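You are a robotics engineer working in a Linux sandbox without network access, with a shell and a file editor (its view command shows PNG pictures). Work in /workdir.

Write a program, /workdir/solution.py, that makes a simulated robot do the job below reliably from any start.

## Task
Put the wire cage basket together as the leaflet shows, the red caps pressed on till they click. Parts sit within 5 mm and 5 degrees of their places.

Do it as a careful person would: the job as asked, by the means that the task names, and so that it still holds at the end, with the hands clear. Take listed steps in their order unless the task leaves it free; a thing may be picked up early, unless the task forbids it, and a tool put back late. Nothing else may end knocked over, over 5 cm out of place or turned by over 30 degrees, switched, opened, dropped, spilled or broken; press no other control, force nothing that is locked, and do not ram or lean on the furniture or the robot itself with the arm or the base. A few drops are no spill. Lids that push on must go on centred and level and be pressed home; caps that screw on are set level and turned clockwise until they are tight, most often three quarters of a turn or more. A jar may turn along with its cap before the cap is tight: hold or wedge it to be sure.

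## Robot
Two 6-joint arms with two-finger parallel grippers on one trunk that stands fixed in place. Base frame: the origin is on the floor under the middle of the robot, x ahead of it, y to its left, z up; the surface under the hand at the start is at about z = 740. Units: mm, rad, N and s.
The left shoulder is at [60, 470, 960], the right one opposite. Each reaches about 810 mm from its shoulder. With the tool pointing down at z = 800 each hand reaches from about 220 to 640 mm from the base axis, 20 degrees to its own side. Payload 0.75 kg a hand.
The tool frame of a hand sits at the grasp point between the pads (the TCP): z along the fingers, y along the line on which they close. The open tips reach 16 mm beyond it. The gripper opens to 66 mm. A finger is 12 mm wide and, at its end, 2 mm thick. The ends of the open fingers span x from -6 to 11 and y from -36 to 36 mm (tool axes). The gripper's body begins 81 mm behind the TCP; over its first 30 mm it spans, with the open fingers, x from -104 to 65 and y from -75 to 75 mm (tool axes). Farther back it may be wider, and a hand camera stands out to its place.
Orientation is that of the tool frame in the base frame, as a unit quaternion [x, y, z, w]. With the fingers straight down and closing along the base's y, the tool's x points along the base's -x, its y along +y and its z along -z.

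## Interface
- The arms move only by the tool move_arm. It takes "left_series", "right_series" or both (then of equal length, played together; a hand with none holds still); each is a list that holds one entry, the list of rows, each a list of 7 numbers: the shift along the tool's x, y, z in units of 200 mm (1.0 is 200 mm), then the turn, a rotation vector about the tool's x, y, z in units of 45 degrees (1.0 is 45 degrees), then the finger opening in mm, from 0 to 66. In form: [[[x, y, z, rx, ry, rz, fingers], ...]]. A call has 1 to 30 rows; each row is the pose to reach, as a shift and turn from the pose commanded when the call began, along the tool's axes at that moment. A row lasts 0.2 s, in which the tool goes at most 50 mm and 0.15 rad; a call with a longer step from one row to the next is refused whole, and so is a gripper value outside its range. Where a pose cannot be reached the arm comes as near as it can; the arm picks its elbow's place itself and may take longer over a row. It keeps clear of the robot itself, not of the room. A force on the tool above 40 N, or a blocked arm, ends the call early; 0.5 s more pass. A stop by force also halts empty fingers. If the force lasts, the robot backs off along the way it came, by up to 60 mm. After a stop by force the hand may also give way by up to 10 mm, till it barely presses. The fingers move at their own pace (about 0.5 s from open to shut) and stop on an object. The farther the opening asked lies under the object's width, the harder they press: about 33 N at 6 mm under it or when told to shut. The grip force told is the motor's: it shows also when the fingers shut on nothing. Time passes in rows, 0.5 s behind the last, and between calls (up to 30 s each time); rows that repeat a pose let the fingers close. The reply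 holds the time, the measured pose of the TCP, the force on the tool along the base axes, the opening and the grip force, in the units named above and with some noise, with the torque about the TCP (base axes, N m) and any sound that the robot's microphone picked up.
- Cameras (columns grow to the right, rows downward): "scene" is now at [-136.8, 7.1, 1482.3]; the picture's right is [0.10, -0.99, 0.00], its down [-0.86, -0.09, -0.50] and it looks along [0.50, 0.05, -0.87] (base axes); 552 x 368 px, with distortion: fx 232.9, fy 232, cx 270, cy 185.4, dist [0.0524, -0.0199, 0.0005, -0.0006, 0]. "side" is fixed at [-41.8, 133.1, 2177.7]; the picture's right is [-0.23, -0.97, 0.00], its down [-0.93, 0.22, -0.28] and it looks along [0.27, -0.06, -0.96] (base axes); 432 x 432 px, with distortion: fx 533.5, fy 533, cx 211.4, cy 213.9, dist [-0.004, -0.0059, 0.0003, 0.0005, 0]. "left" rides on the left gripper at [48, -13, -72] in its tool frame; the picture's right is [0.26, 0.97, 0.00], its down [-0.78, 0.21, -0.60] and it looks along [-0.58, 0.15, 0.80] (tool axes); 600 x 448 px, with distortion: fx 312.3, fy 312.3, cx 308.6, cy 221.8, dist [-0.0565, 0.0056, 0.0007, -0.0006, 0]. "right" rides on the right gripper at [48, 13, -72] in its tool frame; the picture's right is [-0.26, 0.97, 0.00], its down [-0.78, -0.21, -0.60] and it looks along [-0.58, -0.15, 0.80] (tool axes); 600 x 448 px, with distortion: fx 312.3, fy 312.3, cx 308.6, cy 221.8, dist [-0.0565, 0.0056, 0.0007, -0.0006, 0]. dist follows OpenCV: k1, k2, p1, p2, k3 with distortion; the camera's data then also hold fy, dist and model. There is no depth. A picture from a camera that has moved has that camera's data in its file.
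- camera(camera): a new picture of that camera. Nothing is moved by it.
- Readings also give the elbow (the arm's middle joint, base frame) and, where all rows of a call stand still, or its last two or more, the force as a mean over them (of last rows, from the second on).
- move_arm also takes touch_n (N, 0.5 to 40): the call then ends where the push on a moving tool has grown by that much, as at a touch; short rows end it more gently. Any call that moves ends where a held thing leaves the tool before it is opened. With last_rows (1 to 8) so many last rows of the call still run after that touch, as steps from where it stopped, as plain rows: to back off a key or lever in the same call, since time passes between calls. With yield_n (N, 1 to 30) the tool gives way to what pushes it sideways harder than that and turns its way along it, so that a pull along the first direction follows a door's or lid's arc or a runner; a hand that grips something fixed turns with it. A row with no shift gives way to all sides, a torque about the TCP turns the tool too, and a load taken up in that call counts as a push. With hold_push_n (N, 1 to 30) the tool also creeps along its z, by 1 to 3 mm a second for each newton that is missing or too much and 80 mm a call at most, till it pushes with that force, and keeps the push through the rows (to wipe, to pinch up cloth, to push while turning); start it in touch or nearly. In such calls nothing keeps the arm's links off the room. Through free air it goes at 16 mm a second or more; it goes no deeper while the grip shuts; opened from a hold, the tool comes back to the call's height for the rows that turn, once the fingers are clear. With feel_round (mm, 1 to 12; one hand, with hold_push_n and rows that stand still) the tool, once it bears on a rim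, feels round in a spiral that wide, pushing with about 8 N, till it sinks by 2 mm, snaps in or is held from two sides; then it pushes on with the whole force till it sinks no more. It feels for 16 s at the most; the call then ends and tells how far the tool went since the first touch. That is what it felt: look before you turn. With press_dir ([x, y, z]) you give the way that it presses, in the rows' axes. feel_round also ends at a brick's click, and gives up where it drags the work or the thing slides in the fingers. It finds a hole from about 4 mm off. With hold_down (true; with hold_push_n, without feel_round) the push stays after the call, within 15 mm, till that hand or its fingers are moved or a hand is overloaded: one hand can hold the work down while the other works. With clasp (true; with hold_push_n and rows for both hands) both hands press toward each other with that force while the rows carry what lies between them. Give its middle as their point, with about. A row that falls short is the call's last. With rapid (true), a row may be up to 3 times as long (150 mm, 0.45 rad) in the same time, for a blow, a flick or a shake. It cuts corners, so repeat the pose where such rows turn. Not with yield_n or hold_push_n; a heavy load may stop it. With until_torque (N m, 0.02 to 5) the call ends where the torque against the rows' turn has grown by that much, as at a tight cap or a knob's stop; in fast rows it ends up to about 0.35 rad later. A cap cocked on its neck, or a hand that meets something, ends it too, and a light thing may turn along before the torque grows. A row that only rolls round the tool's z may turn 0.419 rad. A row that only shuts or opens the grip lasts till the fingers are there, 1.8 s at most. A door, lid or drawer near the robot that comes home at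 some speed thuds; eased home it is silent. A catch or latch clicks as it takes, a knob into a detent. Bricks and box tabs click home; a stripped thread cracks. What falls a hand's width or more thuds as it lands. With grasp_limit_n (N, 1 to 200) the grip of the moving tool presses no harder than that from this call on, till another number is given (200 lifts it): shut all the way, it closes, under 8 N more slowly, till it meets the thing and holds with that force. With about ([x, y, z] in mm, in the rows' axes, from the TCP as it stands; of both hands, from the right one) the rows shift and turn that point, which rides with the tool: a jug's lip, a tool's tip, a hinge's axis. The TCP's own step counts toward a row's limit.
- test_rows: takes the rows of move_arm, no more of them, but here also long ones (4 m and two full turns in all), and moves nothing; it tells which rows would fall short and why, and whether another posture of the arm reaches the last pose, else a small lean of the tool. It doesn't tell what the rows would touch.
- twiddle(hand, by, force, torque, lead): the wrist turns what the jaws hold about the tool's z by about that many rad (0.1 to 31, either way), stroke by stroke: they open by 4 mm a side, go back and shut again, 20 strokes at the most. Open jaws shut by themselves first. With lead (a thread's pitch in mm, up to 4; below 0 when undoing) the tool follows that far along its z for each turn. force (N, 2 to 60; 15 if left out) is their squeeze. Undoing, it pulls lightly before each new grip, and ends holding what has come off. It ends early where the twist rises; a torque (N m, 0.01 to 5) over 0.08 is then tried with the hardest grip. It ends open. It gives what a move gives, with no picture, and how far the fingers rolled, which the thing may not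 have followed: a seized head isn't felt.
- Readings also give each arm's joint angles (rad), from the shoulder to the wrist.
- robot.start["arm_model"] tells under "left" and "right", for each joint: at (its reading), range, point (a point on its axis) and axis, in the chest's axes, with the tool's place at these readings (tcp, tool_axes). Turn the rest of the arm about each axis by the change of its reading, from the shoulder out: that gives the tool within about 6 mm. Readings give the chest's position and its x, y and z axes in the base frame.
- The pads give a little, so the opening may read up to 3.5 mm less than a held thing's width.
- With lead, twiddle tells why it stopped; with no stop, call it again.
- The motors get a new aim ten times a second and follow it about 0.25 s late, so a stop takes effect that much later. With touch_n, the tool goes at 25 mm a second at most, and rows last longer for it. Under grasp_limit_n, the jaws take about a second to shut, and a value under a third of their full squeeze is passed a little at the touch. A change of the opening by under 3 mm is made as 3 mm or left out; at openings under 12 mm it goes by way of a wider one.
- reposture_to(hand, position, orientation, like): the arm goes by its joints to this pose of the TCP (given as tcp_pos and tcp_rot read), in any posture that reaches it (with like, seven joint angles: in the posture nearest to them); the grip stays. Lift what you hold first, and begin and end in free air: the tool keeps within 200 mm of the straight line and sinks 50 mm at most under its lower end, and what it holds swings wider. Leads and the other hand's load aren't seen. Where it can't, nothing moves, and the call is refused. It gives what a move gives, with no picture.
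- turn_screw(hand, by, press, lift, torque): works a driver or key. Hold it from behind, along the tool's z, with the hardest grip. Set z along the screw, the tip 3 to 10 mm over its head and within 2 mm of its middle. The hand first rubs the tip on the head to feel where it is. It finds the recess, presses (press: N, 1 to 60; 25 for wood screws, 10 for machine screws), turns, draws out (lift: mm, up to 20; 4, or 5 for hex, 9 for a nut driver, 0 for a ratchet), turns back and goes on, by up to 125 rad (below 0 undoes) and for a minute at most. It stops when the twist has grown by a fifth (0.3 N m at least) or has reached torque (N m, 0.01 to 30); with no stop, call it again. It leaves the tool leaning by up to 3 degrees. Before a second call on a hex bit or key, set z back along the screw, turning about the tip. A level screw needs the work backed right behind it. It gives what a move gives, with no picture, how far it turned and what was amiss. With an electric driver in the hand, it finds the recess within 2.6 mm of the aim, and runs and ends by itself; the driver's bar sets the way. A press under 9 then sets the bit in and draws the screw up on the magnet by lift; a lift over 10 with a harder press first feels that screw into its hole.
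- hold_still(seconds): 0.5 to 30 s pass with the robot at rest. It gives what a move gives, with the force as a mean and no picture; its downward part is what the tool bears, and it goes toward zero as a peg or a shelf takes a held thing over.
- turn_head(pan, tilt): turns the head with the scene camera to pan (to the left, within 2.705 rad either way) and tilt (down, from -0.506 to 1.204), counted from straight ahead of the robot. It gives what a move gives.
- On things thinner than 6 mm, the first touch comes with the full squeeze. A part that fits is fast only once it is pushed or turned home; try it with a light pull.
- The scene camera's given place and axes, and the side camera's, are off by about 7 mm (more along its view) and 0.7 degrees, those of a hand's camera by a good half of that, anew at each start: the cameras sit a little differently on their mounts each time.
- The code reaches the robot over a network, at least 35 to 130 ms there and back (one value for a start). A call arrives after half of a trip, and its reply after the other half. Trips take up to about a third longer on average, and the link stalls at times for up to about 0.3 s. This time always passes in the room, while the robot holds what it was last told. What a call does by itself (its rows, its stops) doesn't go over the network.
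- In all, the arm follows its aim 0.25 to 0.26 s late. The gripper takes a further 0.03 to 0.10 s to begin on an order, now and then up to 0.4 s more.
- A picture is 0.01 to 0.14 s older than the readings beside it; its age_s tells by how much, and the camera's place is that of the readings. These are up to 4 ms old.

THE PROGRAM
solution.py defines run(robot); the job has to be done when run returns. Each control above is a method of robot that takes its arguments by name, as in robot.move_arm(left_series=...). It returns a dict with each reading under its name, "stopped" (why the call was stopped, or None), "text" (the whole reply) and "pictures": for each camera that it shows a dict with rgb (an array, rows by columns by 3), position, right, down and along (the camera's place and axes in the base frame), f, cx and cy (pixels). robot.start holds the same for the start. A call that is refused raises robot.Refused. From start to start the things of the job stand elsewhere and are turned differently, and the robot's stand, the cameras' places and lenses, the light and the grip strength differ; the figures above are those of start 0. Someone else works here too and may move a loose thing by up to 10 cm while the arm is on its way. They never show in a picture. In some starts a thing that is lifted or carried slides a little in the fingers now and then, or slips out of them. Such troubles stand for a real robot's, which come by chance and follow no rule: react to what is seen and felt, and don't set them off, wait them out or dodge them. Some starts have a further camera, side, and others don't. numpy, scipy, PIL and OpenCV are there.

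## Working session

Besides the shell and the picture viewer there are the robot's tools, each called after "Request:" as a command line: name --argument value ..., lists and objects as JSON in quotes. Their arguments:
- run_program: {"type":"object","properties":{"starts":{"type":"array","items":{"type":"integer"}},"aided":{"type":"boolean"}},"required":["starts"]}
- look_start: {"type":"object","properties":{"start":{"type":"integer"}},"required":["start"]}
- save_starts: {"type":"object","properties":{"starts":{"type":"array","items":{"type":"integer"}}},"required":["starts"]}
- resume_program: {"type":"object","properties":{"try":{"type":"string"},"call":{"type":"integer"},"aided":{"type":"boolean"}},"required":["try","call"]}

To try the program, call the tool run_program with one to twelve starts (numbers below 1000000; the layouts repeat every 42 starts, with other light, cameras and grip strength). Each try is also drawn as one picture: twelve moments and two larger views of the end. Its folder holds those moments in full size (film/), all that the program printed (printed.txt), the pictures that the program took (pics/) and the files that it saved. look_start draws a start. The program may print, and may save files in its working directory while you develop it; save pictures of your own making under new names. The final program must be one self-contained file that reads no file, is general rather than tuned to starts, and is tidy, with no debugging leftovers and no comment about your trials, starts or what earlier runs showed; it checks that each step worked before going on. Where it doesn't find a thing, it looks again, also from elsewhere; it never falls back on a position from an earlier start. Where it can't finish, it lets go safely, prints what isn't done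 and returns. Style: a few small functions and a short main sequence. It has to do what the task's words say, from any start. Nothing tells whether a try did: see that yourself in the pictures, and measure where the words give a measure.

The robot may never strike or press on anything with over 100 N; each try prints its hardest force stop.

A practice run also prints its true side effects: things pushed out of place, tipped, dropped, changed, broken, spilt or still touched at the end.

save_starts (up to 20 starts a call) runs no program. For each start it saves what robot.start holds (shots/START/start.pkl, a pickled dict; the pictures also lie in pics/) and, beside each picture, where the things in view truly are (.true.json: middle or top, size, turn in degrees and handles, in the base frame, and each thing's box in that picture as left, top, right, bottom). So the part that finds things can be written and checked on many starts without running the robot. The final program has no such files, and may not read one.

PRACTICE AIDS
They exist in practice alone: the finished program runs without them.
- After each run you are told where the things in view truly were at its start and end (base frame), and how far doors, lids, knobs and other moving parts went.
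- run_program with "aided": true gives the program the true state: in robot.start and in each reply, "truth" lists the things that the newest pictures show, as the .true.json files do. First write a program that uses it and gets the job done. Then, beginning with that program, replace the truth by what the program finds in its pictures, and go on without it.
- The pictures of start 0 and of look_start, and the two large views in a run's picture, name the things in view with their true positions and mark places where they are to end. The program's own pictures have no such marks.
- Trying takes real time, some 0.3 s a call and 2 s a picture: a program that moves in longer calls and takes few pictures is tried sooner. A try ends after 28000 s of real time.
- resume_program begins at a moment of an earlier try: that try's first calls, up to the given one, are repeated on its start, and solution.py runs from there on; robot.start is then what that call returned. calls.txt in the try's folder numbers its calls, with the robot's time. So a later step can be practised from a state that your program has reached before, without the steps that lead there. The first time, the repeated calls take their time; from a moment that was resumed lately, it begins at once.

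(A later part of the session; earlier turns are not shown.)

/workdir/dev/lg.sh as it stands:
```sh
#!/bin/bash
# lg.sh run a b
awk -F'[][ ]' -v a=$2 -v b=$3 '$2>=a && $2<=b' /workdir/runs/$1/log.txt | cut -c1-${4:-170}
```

Request:
run_program --starts '[33,38,4,8,12,13,16,18,19,23,27,28]' --aided true

```text
start 33: the program ran to its end; ended at 1241 s after 532 calls; force stops 0; side effects: cage front on the floor; picture: runs/019_start33/film.png
truly, at the start (base frame, mm): basket deck middle [493.0, -105.0, 774.0], turned -91.0 degrees; corner post middle [568.0, -361.0, 825.0], turned -83.0 degrees; corner post middle [576.0, -432.0, 825.0], turned -83.0 degrees; corner post middle [488.0, -370.0, 825.0], turned -83.0 degrees; corner post middle [497.0, -442.0, 825.0], turned -83.0 degrees; long wire panel middle [599.0, 242.0, 813.0], turned -86.0 degrees; long wire panel middle [534.0, 237.0, 813.0], turned -86.0 degrees; short wire panel middle [469.0, 232.0, 813.0], turned -86.0 degrees; short wire panel middle [404.0, 228.0, 813.0], turned -86.0 degrees; low wire divider middle [339.0, 223.0, 800.0], turned -86.0 degrees; post cap middle [330.0, -39.0, 749.0], turned -102.0 degrees; post cap middle [331.0, -261.0, 749.0], turned 60.0 degrees; post cap middle [719.0, -341.0, 749.0], turned 9.0 degrees; post cap middle [365.0, -407.0, 749.0], turned -142.0 degrees; panel rack middle [468.0, 232.0, 765.0], turned -86.0 degrees; post stand middle [532.0, -401.0, 755.0], turned -83.0 degrees
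truly, at the end (base frame, mm): basket deck middle [493.0, -105.0, 774.0], turned -91.0 degrees; corner post middle [404.0, -231.0, 827.0], turned -91.0 degrees; corner post middle [580.0, -233.0, 827.0], turned -180.0 degrees; corner post middle [407.0, 24.0, 827.0], turned -91.0 degrees; corner post middle [583.0, 22.0, 827.0], turned 0.0 degrees; long wire panel middle [599.0, 242.0, 813.0], turned -86.0 degrees; long wire panel middle [136.0, 384.0, 3.0], turned -81.0 degrees; short wire panel middle [493.0, -233.0, 833.0], turned 179.0 degrees; short wire panel middle [495.0, 23.0, 833.0], turned -1.0 degrees; low wire divider middle [493.0, -103.0, 820.0], turned 179.0 degrees; post cap middle [330.0, -39.0, 749.0], turned -102.0 degrees; post cap middle [331.0, -261.0, 749.0], turned 60.0 degrees; post cap middle [719.0, -341.0, 749.0], turned 9.0 degrees; post cap middle [365.0, -407.0, 749.0], turned -142.0 degrees; light switch rocker middle [835.0, 250.0, 1243.0], turned to 7.0 degrees (shut -7.0, open 7.0)
truly, parts that move: light switch rocker turns from -7 (shut) to 7 (open) degrees: 7 at the start, 7 to 7 on the way, 7 at the end
Stopped, since the left arm was stopped: out of reach. Not in place: 2 x long panel, 4 x cap

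start 38: the program ran to its end; ended at 1017 s after 584 calls; force stops 0; side effects: none; picture: runs/019_start38/film.png
truly, at the start (base frame, mm): basket deck middle [496.0, -17.0, 774.0], turned -90.0 degrees; corner post middle [590.0, -214.0, 825.0], turned -84.0 degrees; corner post middle [597.0, -286.0, 825.0], turned -84.0 degrees; corner post middle [510.0, -222.0, 825.0], turned -84.0 degrees; corner post middle [517.0, -293.0, 825.0], turned -84.0 degrees; long wire panel middle [565.0, 318.0, 813.0], turned -89.0 degrees; long wire panel middle [500.0, 317.0, 813.0], turned -89.0 degrees; short wire panel middle [434.0, 316.0, 813.0], turned -89.0 degrees; short wire panel middle [369.0, 316.0, 813.0], turned -89.0 degrees; low wire divider middle [304.0, 315.0, 800.0], turned -89.0 degrees; post cap middle [427.0, -381.0, 749.0], turned -36.0 degrees; post cap middle [323.0, -57.0, 749.0], turned -123.0 degrees; post cap middle [408.0, -231.0, 749.0], turned -145.0 degrees; post cap middle [760.0, -290.0, 749.0], turned 33.0 degrees; panel rack middle [434.0, 316.0, 765.0], turned -89.0 degrees; post stand middle [554.0, -254.0, 755.0], turned -84.0 degrees
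truly, at the end (base frame, mm): basket deck middle [496.0, -17.0, 774.0], turned -90.0 degrees; corner post middle [407.0, 110.0, 827.0], turned -90.0 degrees; corner post middle [583.0, 112.0, 827.0], turned 0.0 degrees; corner post middle [409.0, -146.0, 827.0], turned -89.0 degrees; corner post middle [586.0, -144.0, 827.0], turned -179.0 degrees; long wire panel middle [408.0, -18.0, 833.0], turned -90.0 degrees; long wire panel middle [585.0, -17.0, 833.0], turned -89.0 degrees; short wire panel middle [499.0, -144.0, 833.0], turned -180.0 degrees; short wire panel middle [495.0, 111.0, 833.0], turned -179.0 degrees; low wire divider middle [496.0, -18.0, 820.0], turned -180.0 degrees; post cap middle [407.0, 110.0, 906.0], turned -93.0 degrees; post cap middle [583.0, 112.0, 906.0], turned -149.0 degrees; post cap middle [586.0, -144.0, 906.0], turned -156.0 degrees; post cap middle [409.0, -146.0, 906.0], turned 136.0 degrees; light switch rocker middle [835.0, 300.0, 1243.0], turned to 7.0 degrees (shut -7.0, open 7.0)
truly, parts that move: light switch rocker turns from -7 (shut) to 7 (open) degrees: 7 at the start, 7 to 7 on the way, 7 at the end

start 4: the program ran to its end; ended at 1033 s after 595 calls; force stops 0; side effects: none; picture: runs/019_start4/film.png
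truly, at the start (base frame, mm): basket deck middle [430.0, -25.0, 774.0], turned -90.0 degrees; corner post middle [435.0, -274.0, 825.0], turned -60.0 degrees; corner post middle [470.0, -336.0, 825.0], turned -60.0 degrees; corner post middle [365.0, -313.0, 825.0], turned -60.0 degrees; corner post middle [400.0, -376.0, 825.0], turned -60.0 degrees; long wire panel middle [533.0, 312.0, 813.0], turned -84.0 degrees; long wire panel middle [468.0, 304.0, 813.0], turned -84.0 degrees; short wire panel middle [404.0, 297.0, 813.0], turned -84.0 degrees; short wire panel middle [339.0, 290.0, 813.0], turned -84.0 degrees; low wire divider middle [275.0, 283.0, 800.0], turned -84.0 degrees; post cap middle [290.0, -236.0, 749.0], turned 172.0 degrees; post cap middle [267.0, -158.0, 749.0], turned 146.0 degrees; post cap middle [734.0, -317.0, 749.0], turned -139.0 degrees; post cap middle [547.0, -250.0, 749.0], turned 92.0 degrees; post stand middle [418.0, -325.0, 755.0], turned -60.0 degrees; panel rack middle [403.0, 297.0, 765.0], turned -84.0 degrees
truly, at the end (base frame, mm): basket deck middle [430.0, -25.0, 774.0], turned -90.0 degrees; corner post middle [342.0, 103.0, 827.0], turned -89.0 degrees; corner post middle [518.0, -153.0, 827.0], turned -90.0 degrees; corner post middle [342.0, -153.0, 827.0], turned -90.0 degrees; corner post middle [518.0, 103.0, 827.0], turned 0.0 degrees; long wire panel middle [342.0, -26.0, 833.0], turned -90.0 degrees; long wire panel middle [518.0, -26.0, 833.0], turned -90.0 degrees; short wire panel middle [430.0, -154.0, 833.0], turned 180.0 degrees; short wire panel middle [429.0, 104.0, 833.0], turned 180.0 degrees; low wire divider middle [430.0, -24.0, 820.0], turned 180.0 degrees; post cap middle [342.0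, 103.0, 906.0], turned 95.0 degrees; post cap middle [342.0, -153.0, 906.0], turned 164.0 degrees; post cap middle [518.0, -153.0, 906.0], turned 165.0 degrees; post cap middle [518.0, 103.0, 906.0], turned 29.0 degrees; light switch rocker middle [785.0, 300.0, 1243.0], turned to 7.0 degrees (shut -7.0, open 7.0)
truly, parts that move: light switch rocker turns from -7 (shut) to 7 (open) degrees: 7 at the start, 7 to 7 on the way, 7 at the end

start 8: the program ran to its end; ended at 1112 s after 625 calls; force stops 0; side effects: none; picture: runs/019_start8/film.png
truly, at the start (base frame, mm): basket deck middle [538.0, -18.0, 774.0], turned -87.0 degrees; corner post middle [721.0, -288.0, 825.0], turned -95.0 degrees; corner post middle [714.0, -360.0, 825.0], turned -95.0 degrees; corner post middle [641.0, -281.0, 825.0], turned -95.0 degrees; corner post middle [634.0, -353.0, 825.0], turned -95.0 degrees; long wire panel middle [612.0, 328.0, 813.0], turned -90.0 degrees; long wire panel middle [547.0, 328.0, 813.0], turned -90.0 degrees; short wire panel middle [482.0, 328.0, 813.0], turned -90.0 degrees; short wire panel middle [417.0, 327.0, 813.0], turned -90.0 degrees; low wire divider middle [352.0, 327.0, 800.0], turned -90.0 degrees; post cap middle [544.0, -215.0, 749.0], turned -67.0 degrees; post cap middle [376.0, -135.0, 749.0], turned -110.0 degrees; post cap middle [493.0, -385.0, 749.0], turned 125.0 degrees; post cap middle [542.0, -458.0, 749.0], turned -36.0 degrees; panel rack middle [482.0, 328.0, 765.0], turned -90.0 degrees
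truly, at the end (base frame, mm): basket deck middle [538.0, -18.0, 774.0], turned -87.0 degrees; corner post middle [457.0, -151.0, 827.0], turned 3.0 degrees; corner post middle [443.0, 105.0, 827.0], turned 3.0 degrees; corner post middle [618.0, 115.0, 827.0], turned 92.0 degrees; corner post middle [633.0, -141.0, 827.0], turned -176.0 degrees; long wire panel middle [450.0, -23.0, 833.0], turned -87.0 degrees; long wire panel middle [625.0, -13.0, 833.0], turned -87.0 degrees; short wire panel middle [531.0, 110.0, 833.0], turned -176.0 degrees; short wire panel middle [544.0, -146.0, 833.0], turned -177.0 degrees; low wire divider middle [540.0, -19.0, 820.0], turned -177.0 degrees; post cap middle [443.0, 105.0, 906.0], turned -112.0 degrees; post cap middle [618.0, 115.0, 906.0], turned -141.0 degrees; post cap middle [633.0, -141.0, 906.0], turned -94.0 degrees; post cap middle [457.0, -151.0, 906.0], turned -79.0 degrees
truly, parts that move: light switch rocker turns from -7 (shut) to 7 (open) degrees: 7 at the start, 7 to 7 on the way, 7 at the end; door lever turns from 0 (shut) to 40 (open) degrees: -0 at the start, -0 to -0 on the way, -0 at the end

start 12: the program ran to its end; ended at 1104 s after 608 calls; force stops 0; side effects: none; picture: runs/019_start12/film.png
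truly, at the start (base frame, mm): basket deck middle [464.0, -25.0, 774.0], turned 88.0 degrees; corner post middle [580.0, -224.0, 825.0], turned -90.0 degrees; corner post middle [580.0, -296.0, 825.0], turned -90.0 degrees; corner post middle [500.0, -224.0, 825.0], turned -90.0 degrees; corner post middle [500.0, -296.0, 825.0], turned -90.0 degrees; long wire panel middle [586.0, 329.0, 813.0], turned -79.0 degrees; long wire panel middle [523.0, 317.0, 813.0], turned -79.0 degrees; short wire panel middle [459.0, 305.0, 813.0], turned -79.0 degrees; short wire panel middle [395.0, 293.0, 813.0], turned -79.0 degrees; low wire divider middle [331.0, 281.0, 800.0], turned -79.0 degrees; post cap middle [711.0, -285.0, 749.0], turned 123.0 degrees; post cap middle [411.0, -298.0, 749.0], turned -4.0 degrees; post cap middle [469.0, -393.0, 749.0], turned -152.0 degrees; post cap middle [390.0, -423.0, 749.0], turned 61.0 degrees; post stand middle [540.0, -260.0, 755.0], turned -90.0 degrees; panel rack middle [458.0, 305.0, 765.0], turned -79.0 degrees
truly, at the end (base frame, mm): basket deck middle [464.0, -25.0, 774.0], turned 88.0 degrees; corner post middle [371.0, -150.0, 827.0], turned -92.0 degrees; corner post middle [548.0, -157.0, 827.0], turned -92.0 degrees; corner post middle [380.0, 106.0, 827.0], turned -92.0 degrees; corner post middle [556.0, 100.0, 827.0], turned -2.0 degrees; long wire panel middle [376.0, -23.0, 833.0], turned -92.0 degrees; long wire panel middle [552.0, -29.0, 833.0], turned -92.0 degrees; short wire panel middle [460.0, -154.0, 833.0], turned 178.0 degrees; short wire panel middle [467.0, 102.0, 833.0], turned 179.0 degrees; low wire divider middle [464.0, -26.0, 820.0], turned 178.0 degrees; post cap middle [548.0,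 -157.0, 906.0], turned 154.0 degrees; post cap middle [371.0, -150.0, 906.0], turned 117.0 degrees; post cap middle [380.0, 106.0, 906.0], turned 144.0 degrees; post cap middle [556.0, 100.0, 906.0], turned 45.0 degrees; light switch rocker middle [836.0, 350.0, 1243.0], turned to 7.0 degrees (shut -7.0, open 7.0)
truly, parts that move: light switch rocker turns from -7 (shut) to 7 (open) degrees: 7 at the start, 7 to 7 on the way, 7 at the end

start 13: the program ran to its end; ended at 853 s after 416 calls; force stops 0; side effects: none; picture: runs/019_start13/film.png
truly, at the start (base frame, mm): basket deck middle [466.0, 61.0, 774.0], turned -92.0 degrees; corner post middle [659.0, -187.0, 825.0], turned -92.0 degrees; corner post middle [656.0, -259.0, 825.0], turned -92.0 degrees; corner post middle [579.0, -184.0, 825.0], turned -92.0 degrees; corner post middle [576.0, -256.0, 825.0], turned -92.0 degrees; long wire panel middle [607.0, 381.0, 813.0], turned -91.0 degrees; long wire panel middle [542.0, 383.0, 813.0], turned -91.0 degrees; short wire panel middle [477.0, 385.0, 813.0], turned -91.0 degrees; short wire panel middle [412.0, 386.0, 813.0], turned -91.0 degrees; low wire divider middle [347.0, 388.0, 800.0], turned -91.0 degrees; post cap middle [306.0, -40.0, 749.0], turned 54.0 degrees; post cap middle [378.0, -242.0, 749.0], turned -88.0 degrees; post cap middle [335.0, -333.0, 749.0], turned -7.0 degrees; post cap middle [442.0, -146.0, 749.0], turned 168.0 degrees; post stand middle [618.0, -221.0, 755.0], turned -92.0 degrees; panel rack middle [476.0, 385.0, 765.0], turned -91.0 degrees
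truly, at the end (base frame, mm): basket deck middle [466.0, 60.0, 774.0], turned -92.0 degrees; corner post middle [383.0, 191.0, 827.0], turned -2.0 degrees; corner post middle [373.0, -68.0, 828.0], turned -92.0 degrees; corner post middle [550.0, -74.0, 828.0], turned -92.0 degrees; corner post middle [559.0, 185.0, 827.0], turned -92.0 degrees; long wire panel middle [607.0, 381.0, 813.0], turned -91.0 degrees; long wire panel middle [573.0, 7.0, 816.0], turned -161.0 degrees; short wire panel middle [460.0, -72.0, 833.0], turned 178.0 degrees; short wire panel middle [471.0, 188.0, 833.0], turned 178.0 degrees; low wire divider middle [465.0, 58.0, 820.0], turned 178.0 degrees; post cap middle [306.0, -40.0, 749.0], turned 54.0 degrees; post cap middle [378.0, -242.0, 749.0], turned -88.0 degrees; post cap middle [335.0, -333.0, 749.0], turned -7.0 degrees; post cap middle [442.0, -146.0, 749.0], turned 168.0 degrees; light switch rocker middle [835.0, 400.0, 1243.0], turned to 7.0 degrees (shut -7.0, open 7.0)
truly, parts that move: light switch rocker turns from -7 (shut) to 7 (open) degrees: 7 at the start, 7 to 7 on the way, 7 at the end
Stopped, since no free way for the left arm. Not in place: 2 x long panel, 4 x cap

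start 16: the program ran to its end; ended at 1008 s after 568 calls; force stops 0; side effects: none; picture: runs/019_start16/film.png
truly, at the start (base frame, mm): basket deck middle [434.0, -58.0, 774.0], turned 93.0 degrees; corner post middle [509.0, -325.0, 825.0], turned -102.0 degrees; corner post middle [495.0, -395.0, 825.0], turned -102.0 degrees; corner post middle [431.0, -309.0, 825.0], turned -102.0 degrees; corner post middle [416.0, -379.0, 825.0], turned -102.0 degrees; long wire panel middle [534.0, 317.0, 813.0], turned -79.0 degrees; long wire panel middle [470.0, 305.0, 813.0], turned -79.0 degrees; short wire panel middle [406.0, 292.0, 813.0], turned -79.0 degrees; short wire panel middle [342.0, 280.0, 813.0], turned -79.0 degrees; low wire divider middle [278.0, 267.0, 800.0], turned -79.0 degrees; post cap middle [631.0, -374.0, 749.0], turned 135.0 degrees; post cap middle [279.0, -253.0, 749.0], turned -171.0 degrees; post cap middle [313.0, -449.0, 749.0], turned 36.0 degrees; post cap middle [314.0, -357.0, 749.0], turned 128.0 degrees; panel rack middle [405.0, 292.0, 765.0], turned -79.0 degrees; post stand middle [463.0, -352.0, 755.0], turned -102.0 degrees
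truly, at the end (base frame, mm): basket deck middle [434.0, -58.0, 774.0], turned 93.0 degrees; corner post middle [528.0, -182.0, 827.0], turned 3.0 degrees; corner post middle [516.0, 74.0, 827.0], turned -87.0 degrees; corner post middle [340.0, 65.0, 827.0], turned -87.0 degrees; corner post middle [353.0, -190.0, 827.0], turned -87.0 degrees; long wire panel middle [346.0, -63.0, 833.0], turned -87.0 degrees; long wire panel middle [523.0, -54.0, 833.0], turned -87.0 degrees; short wire panel middle [440.0, -186.0, 833.0], turned -178.0 degrees; short wire panel middle [428.0, 70.0, 833.0], turned -177.0 degrees; low wire divider middle [434.0, -59.0, 820.0], turned -177.0 degrees; post cap middle [516.0, 74.0, 906.0], turned 150.0 degrees; post cap middle [528.0, -182.0, 906.0], turned -31.0 degrees; post cap middle [353.0, -190.0, 906.0], turned 170.0 degrees; post cap middle [340.0, 65.0, 906.0], turned 52.0 degrees; light switch rocker middle [785.0, 300.0, 1243.0], turned to 7.0 degrees (shut -7.0, open 7.0)
truly, parts that move: light switch rocker turns from -7 (shut) to 7 (open) degrees: 7 at the start, 7 to 7 on the way, 7 at the end

start 18: the program ran to its end; ended at 1058 s after 604 calls; force stops 0; side effects: none; picture: runs/019_start18/film.png
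truly, at the start (base frame, mm): basket deck middle [486.0, 71.0, 774.0], turned -90.0 degrees; corner post middle [641.0, -221.0, 825.0], turned -109.0 degrees; corner post middle [618.0, -289.0, 825.0], turned -109.0 degrees; corner post middle [566.0, -195.0, 825.0], turned -109.0 degrees; corner post middle [542.0, -263.0, 825.0], turned -109.0 degrees; long wire panel middle [599.0, 399.0, 813.0], turned -86.0 degrees; long wire panel middle [534.0, 394.0, 813.0], turned -86.0 degrees; short wire panel middle [470.0, 389.0, 813.0], turned -86.0 degrees; short wire panel middle [405.0, 384.0, 813.0], turned -86.0 degrees; low wire divider middle [340.0, 380.0, 800.0], turned -86.0 degrees; post cap middle [435.0, -134.0, 749.0], turned -103.0 degrees; post cap middle [457.0, -199.0, 749.0], turned 39.0 degrees; post cap middle [351.0, -169.0, 749.0], turned 2.0 degrees; post cap middle [350.0, -261.0, 749.0], turned -10.0 degrees; panel rack middle [469.0, 389.0, 765.0], turned -86.0 degrees; post stand middle [592.0, -242.0, 755.0], turned -109.0 degrees
truly, at the end (base frame, mm): basket deck middle [486.0, 71.0, 774.0], turned -90.0 degrees; corner post middle [399.0, 199.0, 827.0], turned -90.0 degrees; corner post middle [575.0, 199.0, 827.0], turned 0.0 degrees; corner post middle [398.0, -57.0, 827.0], turned -90.0 degrees; corner post middle [573.0, -57.0, 827.0], turned -179.0 degrees; long wire panel middle [398.0, 71.0, 833.0], turned -90.0 degrees; long wire panel middle [574.0, 71.0, 833.0], turned -90.0 degrees; short wire panel middle [486.0, -57.0, 833.0], turned 180.0 degrees; short wire panel middle [487.0, 200.0, 833.0], turned 180.0 degrees; low wire divider middle [484.0, 70.0, 820.0], turned 180.0 degrees; post cap middle [573.0, -57.0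, 906.0], turned -130.0 degrees; post cap middle [398.0, -57.0, 906.0], turned 103.0 degrees; post cap middle [399.0, 199.0, 906.0], turned -79.0 degrees; post cap middle [575.0, 199.0, 906.0], turned 1.0 degrees; light switch rocker middle [836.0, 400.0, 1243.0], turned to 7.0 degrees (shut -7.0, open 7.0)
truly, parts that move: light switch rocker turns from -7 (shut) to 7 (open) degrees: 7 at the start, 7 to 7 on the way, 7 at the end

start 19: the program ran to its end; ended at 753 s after 424 calls; force stops 0; side effects: none; picture: runs/019_start19/film.png
truly, at the start (base frame, mm): basket deck middle [524.0, 2.0, 774.0], turned -90.0 degrees; corner post middle [611.0, -241.0, 825.0], turned -84.0 degrees; corner post middle [618.0, -313.0, 825.0], turned -84.0 degrees; corner post middle [531.0, -249.0, 825.0], turned -84.0 degrees; corner post middle [538.0, -321.0, 825.0], turned -84.0 degrees; long wire panel middle [649.0, 355.0, 813.0], turned -93.0 degrees; long wire panel middle [584.0, 358.0, 813.0], turned -93.0 degrees; short wire panel middle [519.0, 361.0, 813.0], turned -93.0 degrees; short wire panel middle [454.0, 364.0, 813.0], turned -93.0 degrees; low wire divider middle [389.0, 367.0, 800.0], turned -93.0 degrees; post cap middle [431.0, -213.0, 749.0], turned -135.0 degrees; post cap middle [427.0, -357.0, 749.0], turned -59.0 degrees; post cap middle [363.0, -376.0, 749.0], turned 163.0 degrees; post cap middle [366.0, 50.0, 749.0], turned 36.0 degrees; post stand middle [574.0, -281.0, 755.0], turned -84.0 degrees; panel rack middle [518.0, 361.0, 765.0], turned -93.0 degrees
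truly, at the end (base frame, mm): basket deck middle [524.0, 2.0, 774.0], turned -90.0 degrees; corner post middle [437.0, 130.0, 827.0], turned -90.0 degrees; corner post middle [435.0, -125.0, 827.0], turned -90.0 degrees; corner post middle [612.0, 129.0, 827.0], turned 89.0 degrees; corner post middle [611.0, -126.0, 827.0], turned 180.0 degrees; long wire panel middle [649.0, 355.0, 813.0], turned -93.0 degrees; long wire panel middle [607.0, 11.0, 826.0], turned -12.0 degrees; short wire panel middle [523.0, 130.0, 833.0], turned -180.0 degrees; short wire panel middle [521.0, -126.0, 833.0], turned 180.0 degrees; low wire divider middle [502.0, -2.0, 820.0], turned -2.0 degrees; post cap middle [431.0, -213.0, 749.0], turned -135.0 degrees; post cap middle [427.0, -357.0, 749.0], turned -59.0 degrees; post cap middle [363.0, -376.0, 749.0], turned 163.0 degrees; post cap middle [366.0, 50.0, 749.0], turned 36.0 degrees; light switch rocker middle [885.0, 350.0, 1243.0], turned to 7.0 degrees (shut -7.0, open 7.0)
truly, parts that move: light switch rocker turns from -7 (shut) to 7 (open) degrees: 7 at the start, 7 to 7 on the way, 7 at the end
Stopped, since the hands cannot bring a long panel to its place. Not in place: 2 x long panel, 4 x cap

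start 23: the program ran to its end; ended at 992 s after 589 calls; force stops 0; side effects: none; picture: runs/019_start23/film.png
truly, at the start (base frame, mm): basket deck middle [481.0, -3.0, 774.0], turned -91.0 degrees; corner post middle [585.0, -227.0, 825.0], turned -101.0 degrees; corner post middle [572.0, -298.0, 825.0], turned -101.0 degrees; corner post middle [507.0, -212.0, 825.0], turned -101.0 degrees; corner post middle [493.0, -283.0, 825.0], turned -101.0 degrees; long wire panel middle [580.0, 357.0, 813.0], turned -82.0 degrees; long wire panel middle [516.0, 347.0, 813.0], turned -82.0 degrees; short wire panel middle [451.0, 338.0, 813.0], turned -82.0 degrees; short wire panel middle [387.0, 329.0, 813.0], turned -82.0 degrees; low wire divider middle [322.0, 319.0, 800.0], turned -82.0 degrees; post cap middle [316.0, 128.0, 749.0], turned 27.0 degrees; post cap middle [325.0, -51.0, 749.0], turned 80.0 degrees; post cap middle [334.0, -339.0, 749.0], turned -83.0 degrees; post cap middle [411.0, -203.0, 749.0], turned 170.0 degrees; panel rack middle [450.0, 338.0, 765.0], turned -82.0 degrees
truly, at the end (base frame, mm): basket deck middle [481.0, -3.0, 774.0], turned -91.0 degrees; corner post middle [396.0, 127.0, 827.0], turned -92.0 degrees; corner post middle [572.0, 123.0, 827.0], turned -2.0 degrees; corner post middle [390.0, -129.0, 827.0], turned -91.0 degrees; corner post middle [566.0, -134.0, 827.0], turned 179.0 degrees; long wire panel middle [393.0, -1.0, 833.0], turned -91.0 degrees; long wire panel middle [569.0, -6.0, 833.0], turned -91.0 degrees; short wire panel middle [479.0, -132.0, 833.0], turned 178.0 degrees; short wire panel middle [483.0, 125.0, 833.0], turned 179.0 degrees; low wire divider middle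 [481.0, -5.0, 820.0], turned 179.0 degrees; post cap middle [396.0, 127.0, 906.0], turned 119.0 degrees; post cap middle [572.0, 123.0, 906.0], turned 51.0 degrees; post cap middle [390.0, -129.0, 906.0], turned -72.0 degrees; post cap middle [566.0, -134.0, 906.0], turned 164.0 degrees; light switch rocker middle [836.0, 350.0, 1243.0], turned to 7.0 degrees (shut -7.0, open 7.0)
truly, parts that move: light switch rocker turns from -7 (shut) to 7 (open) degrees: 7 at the start, 7 to 7 on the way, 7 at the end

start 27: the program ran to its end; ended at 1019 s after 563 calls; force stops 0; side effects: none; picture: runs/019_start27/film.png
truly, at the start (base frame, mm): basket deck middle [469.0, 65.0, 774.0], turned -93.0 degrees; corner post middle [588.0, -183.0, 825.0], turned -84.0 degrees; corner post middle [595.0, -255.0, 825.0], turned -84.0 degrees; corner post middle [509.0, -191.0, 825.0], turned -84.0 degrees; corner post middle [516.0, -263.0, 825.0], turned -84.0 degrees; long wire panel middle [574.0, 409.0, 813.0], turned -93.0 degrees; long wire panel middle [510.0, 413.0, 813.0], turned -93.0 degrees; short wire panel middle [445.0, 416.0, 813.0], turned -93.0 degrees; short wire panel middle [380.0, 419.0, 813.0], turned -93.0 degrees; low wire divider middle [315.0, 422.0, 800.0], turned -93.0 degrees; post cap middle [313.0, 81.0, 749.0], turned -166.0 degrees; post cap middle [330.0, -151.0, 749.0], turned 144.0 degrees; post cap middle [428.0, -130.0, 749.0], turned 88.0 degrees; post cap middle [534.0, -360.0, 749.0], turned 29.0 degrees; post stand middle [552.0, -223.0, 755.0], turned -84.0 degrees; panel rack middle [444.0, 416.0, 765.0], turned -93.0 degrees
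truly, at the end (base frame, mm): basket deck middle [469.0, 65.0, 774.0], turned -93.0 degrees; corner post middle [375.0, -59.0, 827.0], turned -92.0 degrees; corner post middle [550.0, -67.0, 827.0], turned 177.0 degrees; corner post middle [387.0, 197.0, 827.0], turned -93.0 degrees; corner post middle [563.0, 189.0, 827.0], turned -3.0 degrees; long wire panel middle [381.0, 69.0, 833.0], turned 87.0 degrees; long wire panel middle [557.0, 60.0, 833.0], turned -93.0 degrees; short wire panel middle [462.0, -63.0, 833.0], turned 177.0 degrees; short wire panel middle [476.0, 193.0, 833.0], turned 177.0 degrees; low wire divider middle [468.0, 63.0, 820.0], turned 177.0 degrees; post cap middle [387.0, 197.0, 906.0], turned -31.0 degrees; post cap middle [563.0, 189.0, 906.0], turned 115.0 degrees; post cap middle [550.0, -67.0, 906.0], turned -1.0 degrees; post cap middle [375.0, -59.0, 906.0], turned -20.0 degrees; light switch rocker middle [835.0, 400.0, 1243.0], turned to 7.0 degrees (shut -7.0, open 7.0)
truly, parts that move: light switch rocker turns from -7 (shut) to 7 (open) degrees: 7 at the start, 7 to 7 on the way, 7 at the end

start 28: the program ran to its end; ended at 1009 s after 585 calls; force stops 0; side effects: none; picture: runs/019_start28/film.png
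truly, at the start (base frame, mm): basket deck middle [452.0, -105.0, 774.0], turned -90.0 degrees; corner post middle [469.0, -325.0, 825.0], turned -93.0 degrees; corner post middle [465.0, -397.0, 825.0], turned -93.0 degrees; corner post middle [389.0, -321.0, 825.0], turned -93.0 degrees; corner post middle [385.0, -393.0, 825.0], turned -93.0 degrees; long wire panel middle [599.0, 251.0, 813.0], turned -96.0 degrees; long wire panel middle [534.0, 258.0, 813.0], turned -96.0 degrees; short wire panel middle [470.0, 265.0, 813.0], turned -96.0 degrees; short wire panel middle [405.0, 272.0, 813.0], turned -96.0 degrees; low wire divider middle [340.0, 279.0, 800.0], turned -96.0 degrees; post cap middle [292.0, -121.0, 749.0], turned -46.0 degrees; post cap middle [415.0, -470.0, 749.0], turned -180.0 degrees; post cap middle [716.0, -380.0, 749.0], turned -9.0 degrees; post cap middle [317.0, -303.0, 749.0], turned 140.0 degrees; panel rack middle [469.0, 265.0, 765.0], turned -96.0 degrees; post stand middle [427.0, -359.0, 755.0], turned -93.0 degrees
truly, at the end (base frame, mm): basket deck middle [452.0, -105.0, 774.0], turned -90.0 degrees; corner post middle [363.0, -232.0, 827.0], turned -90.0 degrees; corner post middle [541.0, 23.0, 827.0], turned -91.0 degrees; corner post middle [365.0, 24.0, 827.0], turned -1.0 degrees; corner post middle [539.0, -233.0, 827.0], turned -90.0 degrees; long wire panel middle [364.0, -105.0, 833.0], turned -90.0 degrees; long wire panel middle [539.0, -105.0, 833.0], turned -90.0 degrees; short wire panel middle [450.0, -233.0, 833.0], turned 180.0 degrees; short wire panel middle [452.0, 23.0, 833.0], turned 180.0 degrees; low wire divider middle [452.0, -103.0, 820.0], turned 180.0 degrees; post cap middle [539.0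, -233.0, 906.0], turned -80.0 degrees; post cap middle [365.0, 24.0, 906.0], turned 131.0 degrees; post cap middle [541.0, 23.0, 906.0], turned -38.0 degrees; post cap middle [363.0, -232.0, 906.0], turned 81.0 degrees; light switch rocker middle [836.0, 250.0, 1243.0], turned to 7.0 degrees (shut -7.0, open 7.0)
truly, parts that move: light switch rocker turns from -7 (shut) to 7 (open) degrees: 7 at the start, 7 to 7 on the way, 7 at the end
```

```bash
cd /workdir/dev; python3 s2.py 019 | cut -c1-1500
```

```text
start12  pH. p. p. p. d. s. sH. l. l. c. cR~495 c~527. c. c. DONE END 608 1104s cpu128
start13  pH. p. p. p. d. s. sH. l~371[384 long panel did not go in](389c1lo)[389 long panel is not where it should be][397 hunt [30.4 27.4 26. ] [25, 41, 24]][397 FOUND long panel [-0.4 -0.9  0.2] est-true [141.2  24.9  -9.1] yaw -91.0 tilt 1][397 hunt [36.7 36.4 34.2] [35, 53, 21]][397 FOUND long panel [0.4 0.9 0.4] est-true [135.1  51.3  -7.4] yaw -91.0 tilt 1][397 TROUBLE no free way for the left arm][413 TROUBLE GAVE UP no free way for the left arm] END 416 853s cpu248
start16  p. p. p. p. d. sH. s. l. l(378c1pa). c. c. c. c. DONE END 568 1008s cpu118
start18  pH. p. p. p. d. s. sH. l. l. c. cR c. c. c. DONE END 604 1058s cpu125
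start19  p. pH. p. p. d. sH. s. l~378[385 long panel has slipped out of the left hand][385 DROP long panel [578.7 -14.4 771.3] est-true [-46.6 -58.  -17.3] yaw -39.0 tilt ][399 hunt [26.  25.1 24.1] [58, 19, 16, 9]][399 FOUND long panel [-0.7 -0.7  0.1] est-true [ 22.6 -27.6   1.5] yaw -12.0 tilt 90][407 hunt [28.2 27.7 25.4] [37, 22, 16, 18, 23, 45, 35]][407 FOUND long panel [ 0.1  0.7 -0.7] est-true [ 55.4 -17.3 -28.4] yaw -12.0 tilt 90][407 hands cannot bring a long panel to its place][424 TROUBLE GAVE UP the hands cannot bring a long panel to its place] END 424 728s cpu106
start23  pH~81. p. p. p. d. s. sH. l. l. c. c~506. c. c. DONE END 589 992s cpu121
start27  pH. p. p. p. d. s. sH. l. l. c. c. c. c. DONE END 563 1018s cpu124
start28  p. p. p(123c3po)[123 post has slid in the fingers]. p. d. s. sH. lH. l(385c1pa). c. c. c. c. DONE END 585 1010s cpu125
start33  pH. p. p. p. d[206 right arm was stopped: stopped in row 23 (right hand): the held thing left the t][207 DROP divider [ 487.7 -108.5  828.7] est-true [-8.2 -5.7 56.7] yaw 179.0 tilt 3][220 hunt [36.7 36.4 35.9] [38, 33, 39, 35]][220 FOUND divider [-0.  0.  1.] est-true [-3.6 -4.9 -0.5] yaw 179.0 tilt 3][228 hunt [35.7 35.5 34.7] [37, 32, 38, 28, 34, 45, 32]][228 FOUND divider [ 0.  -0.1  1. ] est-true [-5.  -6.  -0.9] yaw 179.0 tilt 3] d. s. sH. lH(397c1lo)[397 long panel has slid in the fingers][405 hunt [32.7 31.4 29.2] [32, 56, 9]][405 FOUND long panel [0.6 0.8 0.2] est-true [ 128.9  105.6 -128.2] yaw 119.0 tilt 28][410 hunt [29.9 29.1 28. ] [20, 40, 29, 48, 9]][410 FOUND long panel [-0.2  0.8  0.6] est-true [ 112.8   72.6 -114.3] yaw 119.0 tilt]H(414c6lo)[414 long panel is not where it should be][422 hunt [26.4 25.5 21.7] [12, 61, 4]][422 FOUND long panel [-0.  -0.7 -0.7] est-true [  27.4  -54.4 -192.3] yaw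 -89.0 tilt][427 hunt [17.7 17.6 16.8] [12, 60, 7, 4, 2]][427 FOUND long panel [ 0.  -0.7 -0.7] est-true [  29.4  -58.2 -194.7] yaw -88.0 tilt]H[429 right arm was stopped: stopped in row 30 (right hand): the held thing left the t]<430 _to ['heard: thud, thud, thud']>[430 DROP long panel [ 309.1   81.2 1073.1] est-true [-316.1 -109.6  238.2] yaw -86.0][443 hunt [23.7 22.3 21.1] [0, 48, 0, 47]][443 FOUND long panel [-0.   0.9 -0.5] est-true [-419.7 -129.6  -38.8] yaw -86.0 tilt][451 hunt [14.6 14.2 12.6] [59, 7, 8, 2, 11, 7, 4]][451 FOUND long panel [-0.  -0.5 -0
start38  p. pH. p. p. d. sH. s. l. l(390c1pa). c. c. c.[545 hands cannot bring a cap to its place] c. DONE END 584 1017s cpu127
start4  pH. p. p. p. d. s. sH. l. l. c~466. c. c[517 cap is not where it should be] c. c~579. DONE END 595 1033s cpu124
start8  p. pH. p~155. p~200[212 post did not go in]. d. sH. s. l. l. c. c. c~579. c. DONE END 625 1112s cpu126
```

```bash
cd /workdir/dev; ./lg.sh 019_start13 345 390 150 | grep -v ' look'; echo; ./lg.sh 019_start19 352 386 150| grep -v ' look'
```

```text
[355 603s] hover [ -0.5   0.  129.6  -0.2   0.6  -0.6] est-true [-0.9  9.5  0.2] yaw -94.0 tilt 2
[356 604s]   lower [ -0.2  -1.  127.1   0.4  -0.5   0. ] [  2.    8.9  14.4 -10.2   0.8  -8.9]
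[357 605s]   lower [ -0.9  -0.6 122.6   0.3  -0.1   0.1] [-0.6 10.6 12.2 -9.3  9.7 -7.9]
[358 606s]   lower [ -1.4   1.1 121.4   0.3  -0.4   0.4] [  1.9   5.8  11.4  -5.5  10.9 -12. ]
[359 607s]   lower [  1.6   2.5 120.2   0.4  -0.6  -0.1] [  5.6   5.7   7.3  -3.7   3.  -15.9]
[360 608s]   lower [ -0.8   1.5 114.6   0.    0.1   0.1] [  6.6   9.1  12.   -0.9  -1.9 -17.7]
[361 610s]   lower [ -4.    3.4 102.1   0.3   0.3   0.4] [11.4 11.8 -1.7 -3.  10.  -7. ]
[362 611s]   lower [-10.6   9.5  92.3   0.6   0.3   0.8] [27.6  3.5 -0.1  2.8  7.7 -2.7]
[363 612s]   lower [-9.1 11.8 88.6  0.7 -0.5  1.4] [ 39.9  -6.5   2.9  13.    6.9 -14.7]
[364 614s]   lower [-11.1  13.1  81.6   0.8  -1.3   2.2] [ 49.1  -7.2  -8.6   9.8  10.6 -27.3]
[365 615s]   lower [-20.7  16.   73.3  -0.    0.6   1.9] [ 60.3 -13.6   5.7  13.8   7.5 -11.6]
[366 616s]   lower [-23.6  16.8  62.6   0.3  -0.3   3.1] [ 65.4 -15.6  -3.1  11.   16.8 -19.5]
[367 618s]   lower [-21.5  18.6  61.9   0.6  -0.8   3.3] [ 65.2 -30.8  -1.3  15.7  22.7 -28.1]
[368 619s]   lower [-19.2  19.3  58.4   0.8  -1.7   3.5] [ 66.4 -25.4 -13.8  12.7  25.  -36.1]
[369 620s]   lower [-19.3  19.4  58.5   0.8  -1.7   3.4] [ 66.3 -35.8  -0.7  23.5  23.2 -49. ]
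[370 621s]   lower [-19.5  20.4  58.7   0.7  -1.5   3.2] [ 68.3 -34.1  -4.9  23.2  22.  -39.9]
[371 622s]   lower [-19.6  20.4  58.2   0.8  -1.7   3. ] [ 69.5 -33.1 -15.2  12.9  22.2 -24.1]
[371 622s] wiggle [ 19.6 -20.4  58.2  -0.8   1.7   3. ] est-true [-27.8  74.3   1.8] yaw -148.0 tilt 49
[379 637s]   lower [-15.5  13.8  42.9   0.5  -1.1   2.3] [56.7 -1.4  4.8 -0.1 16.7  4.6]
[380 638s]   lower [-13.5  15.6  42.2   1.   -1.7   2.5] [ 55.5 -20.2   6.7   6.6  17.1  -9.5]
[381 640s]   lower [-12.7  15.9  42.    0.9  -1.7   2.4] [ 55.8 -28.2  -3.7   5.7  19.1 -11.1]
[382 641s]   lower [-12.4  16.   42.    0.9  -1.8   2.5] [ 55.5 -34.1   1.6  10.5  12.6 -26.8]
[383 641s] entered [ 13.9 -15.   42.   -0.9   1.8   2.5] est-true [-23.4  77.3   3.5] yaw -153.0 tilt 48
[384 646s] TROUBLE the long panel did not go in
[389 656s] chose 1 for long panel
[389 656s] TROUBLE the long panel is not where it should be

[359 634s] hover [  0.7  -0.2 129.5  -0.3  -0.2   0. ] est-true [-5.5  3.9  2.1] yaw -88.0 tilt 3
[360 636s]   lower [  0.4   0.5 129.7   0.4   0.    0. ] [-2.8 16.2  9.8  5.3  3.7  2.1]
[361 637s]   lower [  0.4  -0.3 129.3   0.3   0.   -0.2] [-3.5 13.1  8.3  5.1  0.4  4.5]
[362 638s]   lower [  1.1   0.1 125.4  -0.1  -0.1   0.1] [-4.3 16.3  6.5  6.6  3.4  1.7]
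[363 639s]   lower [ -1.   -3.9 118.3  -0.9   0.7  -0.3] [-4.7 15.6  9.3  5.2 11.8  1.6]
[364 640s]   lower [  2.3   1.3 114.2   0.3  -0.1  -0. ] [-6.6 42.4 -7.8  8.4  8.3 -1.5]
[365 642s]   lower [ 14.7  -7.3 106.3   0.6  -1.2  -1.2] [-23.2  13.3  -0.7 -15.7  -5.6  13.8]
[366 643s]   lower [ 11.8  -7.5 103.4   0.2  -0.7  -0.7] [-32.8  -1.    5.8  -9.1  -6.7   1.2]
[367 645s]   lower [ 15.8 -10.   97.4   0.1  -0.4  -1.1] [-47.4  -2.7   3.2  -5.6  -9.1  -7.2]
[368 646s]   lower [ 15.2 -10.7  84.2   0.   -0.3  -1.2] [-47.2   3.6  -8.2  -2.8  -2.4 -10.1]
[369 648s]   lower [ 19.7 -17.2  68.9  -0.1  -0.1  -2.1] [-56.9   3.9  -6.4  -7.1  -1.1  -4.4]
[370 649s]   lower [ 22.1 -20.6  52.6  -0.3   0.   -2.6] [-61.1   5.9  -8.9 -14.7   5.2   4. ]
[371 650s]   lower [ 26.3 -25.4  34.7  -0.4   0.1  -2.8] [-71.2   6.2  -4.3 -13.6   3.5  -0.1]
[372 652s]   lower [ 24.  -19.9  21.    0.7   0.3  -3.1] [-67.2   3.7  -6.5 -11.1  -0.4  14.3]
[373 653s]   lower [ 24.2 -19.5  14.7   1.1   0.8  -3.6] [-69.   -9.    1.4  -4.2  -0.3  31.8]
[374 654s]   lower [ 27.2 -18.5  11.1   1.9   0.4  -4. ] [-71.1 -14.6 -14.9  -1.7   2.2  43.1]
[375 655s]   lower [ 25.3 -21.4   7.    1.6   1.1  -4.5] [-71.9 -20.2  -2.1  -9.3  -5.9  66.2]
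[376 656s]   lower [ 25.3 -21.6   6.9   1.6   1.2  -4.6] [-72.4 -23.6  -3.2  -4.2  -2.9  64.9]
[377 657s]   lower [ 25.8 -20.4   6.9   1.7   1.2  -4.5] [-72.5 -20.5  -7.9  -0.8  -0.9  61.2]
[378 658s]   lower [ 25.9 -20.3   6.9   1.7   1.2  -4.5] [-72.3 -21.8  -3.6  -7.4  -9.8  67.4]
[378 658s] wiggle [-25.9  20.3   6.9  -1.7  -1.2  -4.5] est-true [-43.5 -60.7 -14.6] yaw -39.0 tilt 74
[385 673s] TROUBLE the long panel has slipped out of the left hand
[385 673s] DROP long panel [578.7 -14.4 771.3] est-true [-46.6 -58.  -17.3] yaw -39.0 tilt 77
```

```bash
cd /workdir/dev; ./lg.sh 019_start13 322 356 190; echo; ./lg.sh 019_start19 328 360 190
```

```text
[322 549s]   lower [ 0.3  0.2 27.   0.1 -0.1 -0.1] [ 0.3 10.4  3.8  6.6  2.9  1.5]
[323 550s]   lower [ 0.5 -1.  12.6  0.  -0.2  0.1] [ 0.1 12.6 -3.9 11.   8.1 -5.1]
[324 552s]   lower [ 0.7  0.2  0.6  0.1 -0.2 -0. ] [ 0.1 11.2 -2.8 11.5 10.4 -4.7]
[325 552s]   look left m5 de0:77/86 st2:42/75 le3:70/96 di4:44/86 sh6:110/86 po9:92/85 po12:121/81
[325 552s] entered [ 1.5 -0.   0.2 -0.2 -0.7 -0.4] est-true [-0.3  7.5 -0.2] yaw 178.0 tilt 0
[326 553s]   press 3 est-true [-0.5  7.4 -0.3] yaw 178.0 tilt 0
[330 558s]   look left m7 de0:78/86 st2:47/79 le3:71/96 di4:45/86 sh6:125/82 po9:93/90 po12:126/80
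[330 558s] placed [-0.3 -0.6 -1.5 -1.2 -0.5 -0.4] est-true [ 0.3  7.  -1. ] yaw 178.0 tilt 1
[332 567s] plan long panel 6.37 left at 44,120 lean 60 roll 60 tilt 0 False
[334 572s]   look left m21 de0:109/96 ra1:15/94 le3:128/79 di4:18/98 sh5:89/71 lo7:173/90 lo8:137/82 po10:185/87 po12:29/89
[336 574s]   look left m5 ra1:16/92 st2:17/87 le3:97/84 sh5:33/78 lo7:172/84 lo8:132/81 po10:108/89
[338 577s] gripped 4.20 est-true [-4.8  9.1  0.4] yaw -91.0 tilt 1
[343 583s]   look left m9 ra1:19/96 le3:72/85 lo7:142/83(d8) lo8:80/91
[346 593s]   look right m13 de0:71/93 ra1:30/84 st2:20/95 le3:127/85 di4:62/87 sh5:86/89 sh6:63/75 lo7:153/93(d4) lo8:45/86 po9:12/85 po10:36/60 po11:46/75 po12:124/85
[347 593s]   look left m13 de0:16/97 le3:103/94 lo7:154/71 po12:71/87
[353 601s]   look right m22 de0:76/92 ra1:31/88 st2:21/93 le3:127/84 di4:70/89 sh5:88/88 sh6:66/76 lo7:150/65 lo8:44/86 po9:17/86 po10:36/68 po11:48/75 po12:129/85
[355 603s]   look right m15 de0:77/92 ra1:32/89 st2:21/93 le3:126/89 di4:70/90 sh5:88/88 sh6:68/79 lo7:146/73 lo8:44/86 po9:18/79 po10:36/75 po11:48/75 po12:131/84
[355 603s] hover [ -0.5   0.  129.6  -0.2   0.6  -0.6] est-true [-0.9  9.5  0.2] yaw -94.0 tilt 2
[356 604s]   lower [ -0.2  -1.  127.1   0.4  -0.5   0. ] [  2.    8.9  14.4 -10.2   0.8  -8.9]

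[328 578s]   look right m9 de0:66/85 ra1:45/86 le3:69/88 di4:41/81 sh6:117/80 lo7:106/87 lo8:76/91 po11:84/84 po12:129/79
[328 578s] placed [-0.9  0.8 -0.9  1.  -0.5  0.7] est-true [-5.2  5.  -0.4] yaw 180.0 tilt 1
[330 589s] plan long panel 8.65 left at -48,120 lean 42 roll -36 tilt -19 False
[332 594s]   look left m2 ra1:27/45 lo7:209/89 lo8:186/84
[334 596s]   look left m1 ra1:35/63 lo7:208/86 lo8:161/77
[338 602s] gripped 4.20 est-true [-6.4  5.9  0.1] yaw -93.0 tilt 0
[343 607s]   look left m8 lo7:185/81(d10) lo8:121/72
[346 618s]   look right m17 de0:86/93 ra1:48/88 le3:154/91 di4:30/94 sh6:118/85 lo7:289/84(d7) po10:64/89 po11:85/88 po12:104/73
[347 618s]   look left m13 de0:183/93 le3:60/93 di4:50/95 sh5:25/100 lo7:189/84 po10:44/79
[353 628s]   look right m18 de0:86/92 ra1:48/87 le3:161/89 di4:28/97 sh6:117/86 lo7:245/57 po10:64/87 po11:84/89 po12:102/69
[359 634s]   look right m5 de0:86/92 ra1:49/86 le3:164/90 di4:28/97 sh6:118/86 lo7:245/58 po10:65/87 po11:84/89 po12:102/70
[359 634s] hover [  0.7  -0.2 129.5  -0.3  -0.2   0. ] est-true [-5.5  3.9  2.1] yaw -88.0 tilt 3
[360 636s]   lower [  0.4   0.5 129.7   0.4   0.    0. ] [-2.8 16.2  9.8  5.3  3.7  2.1]
```

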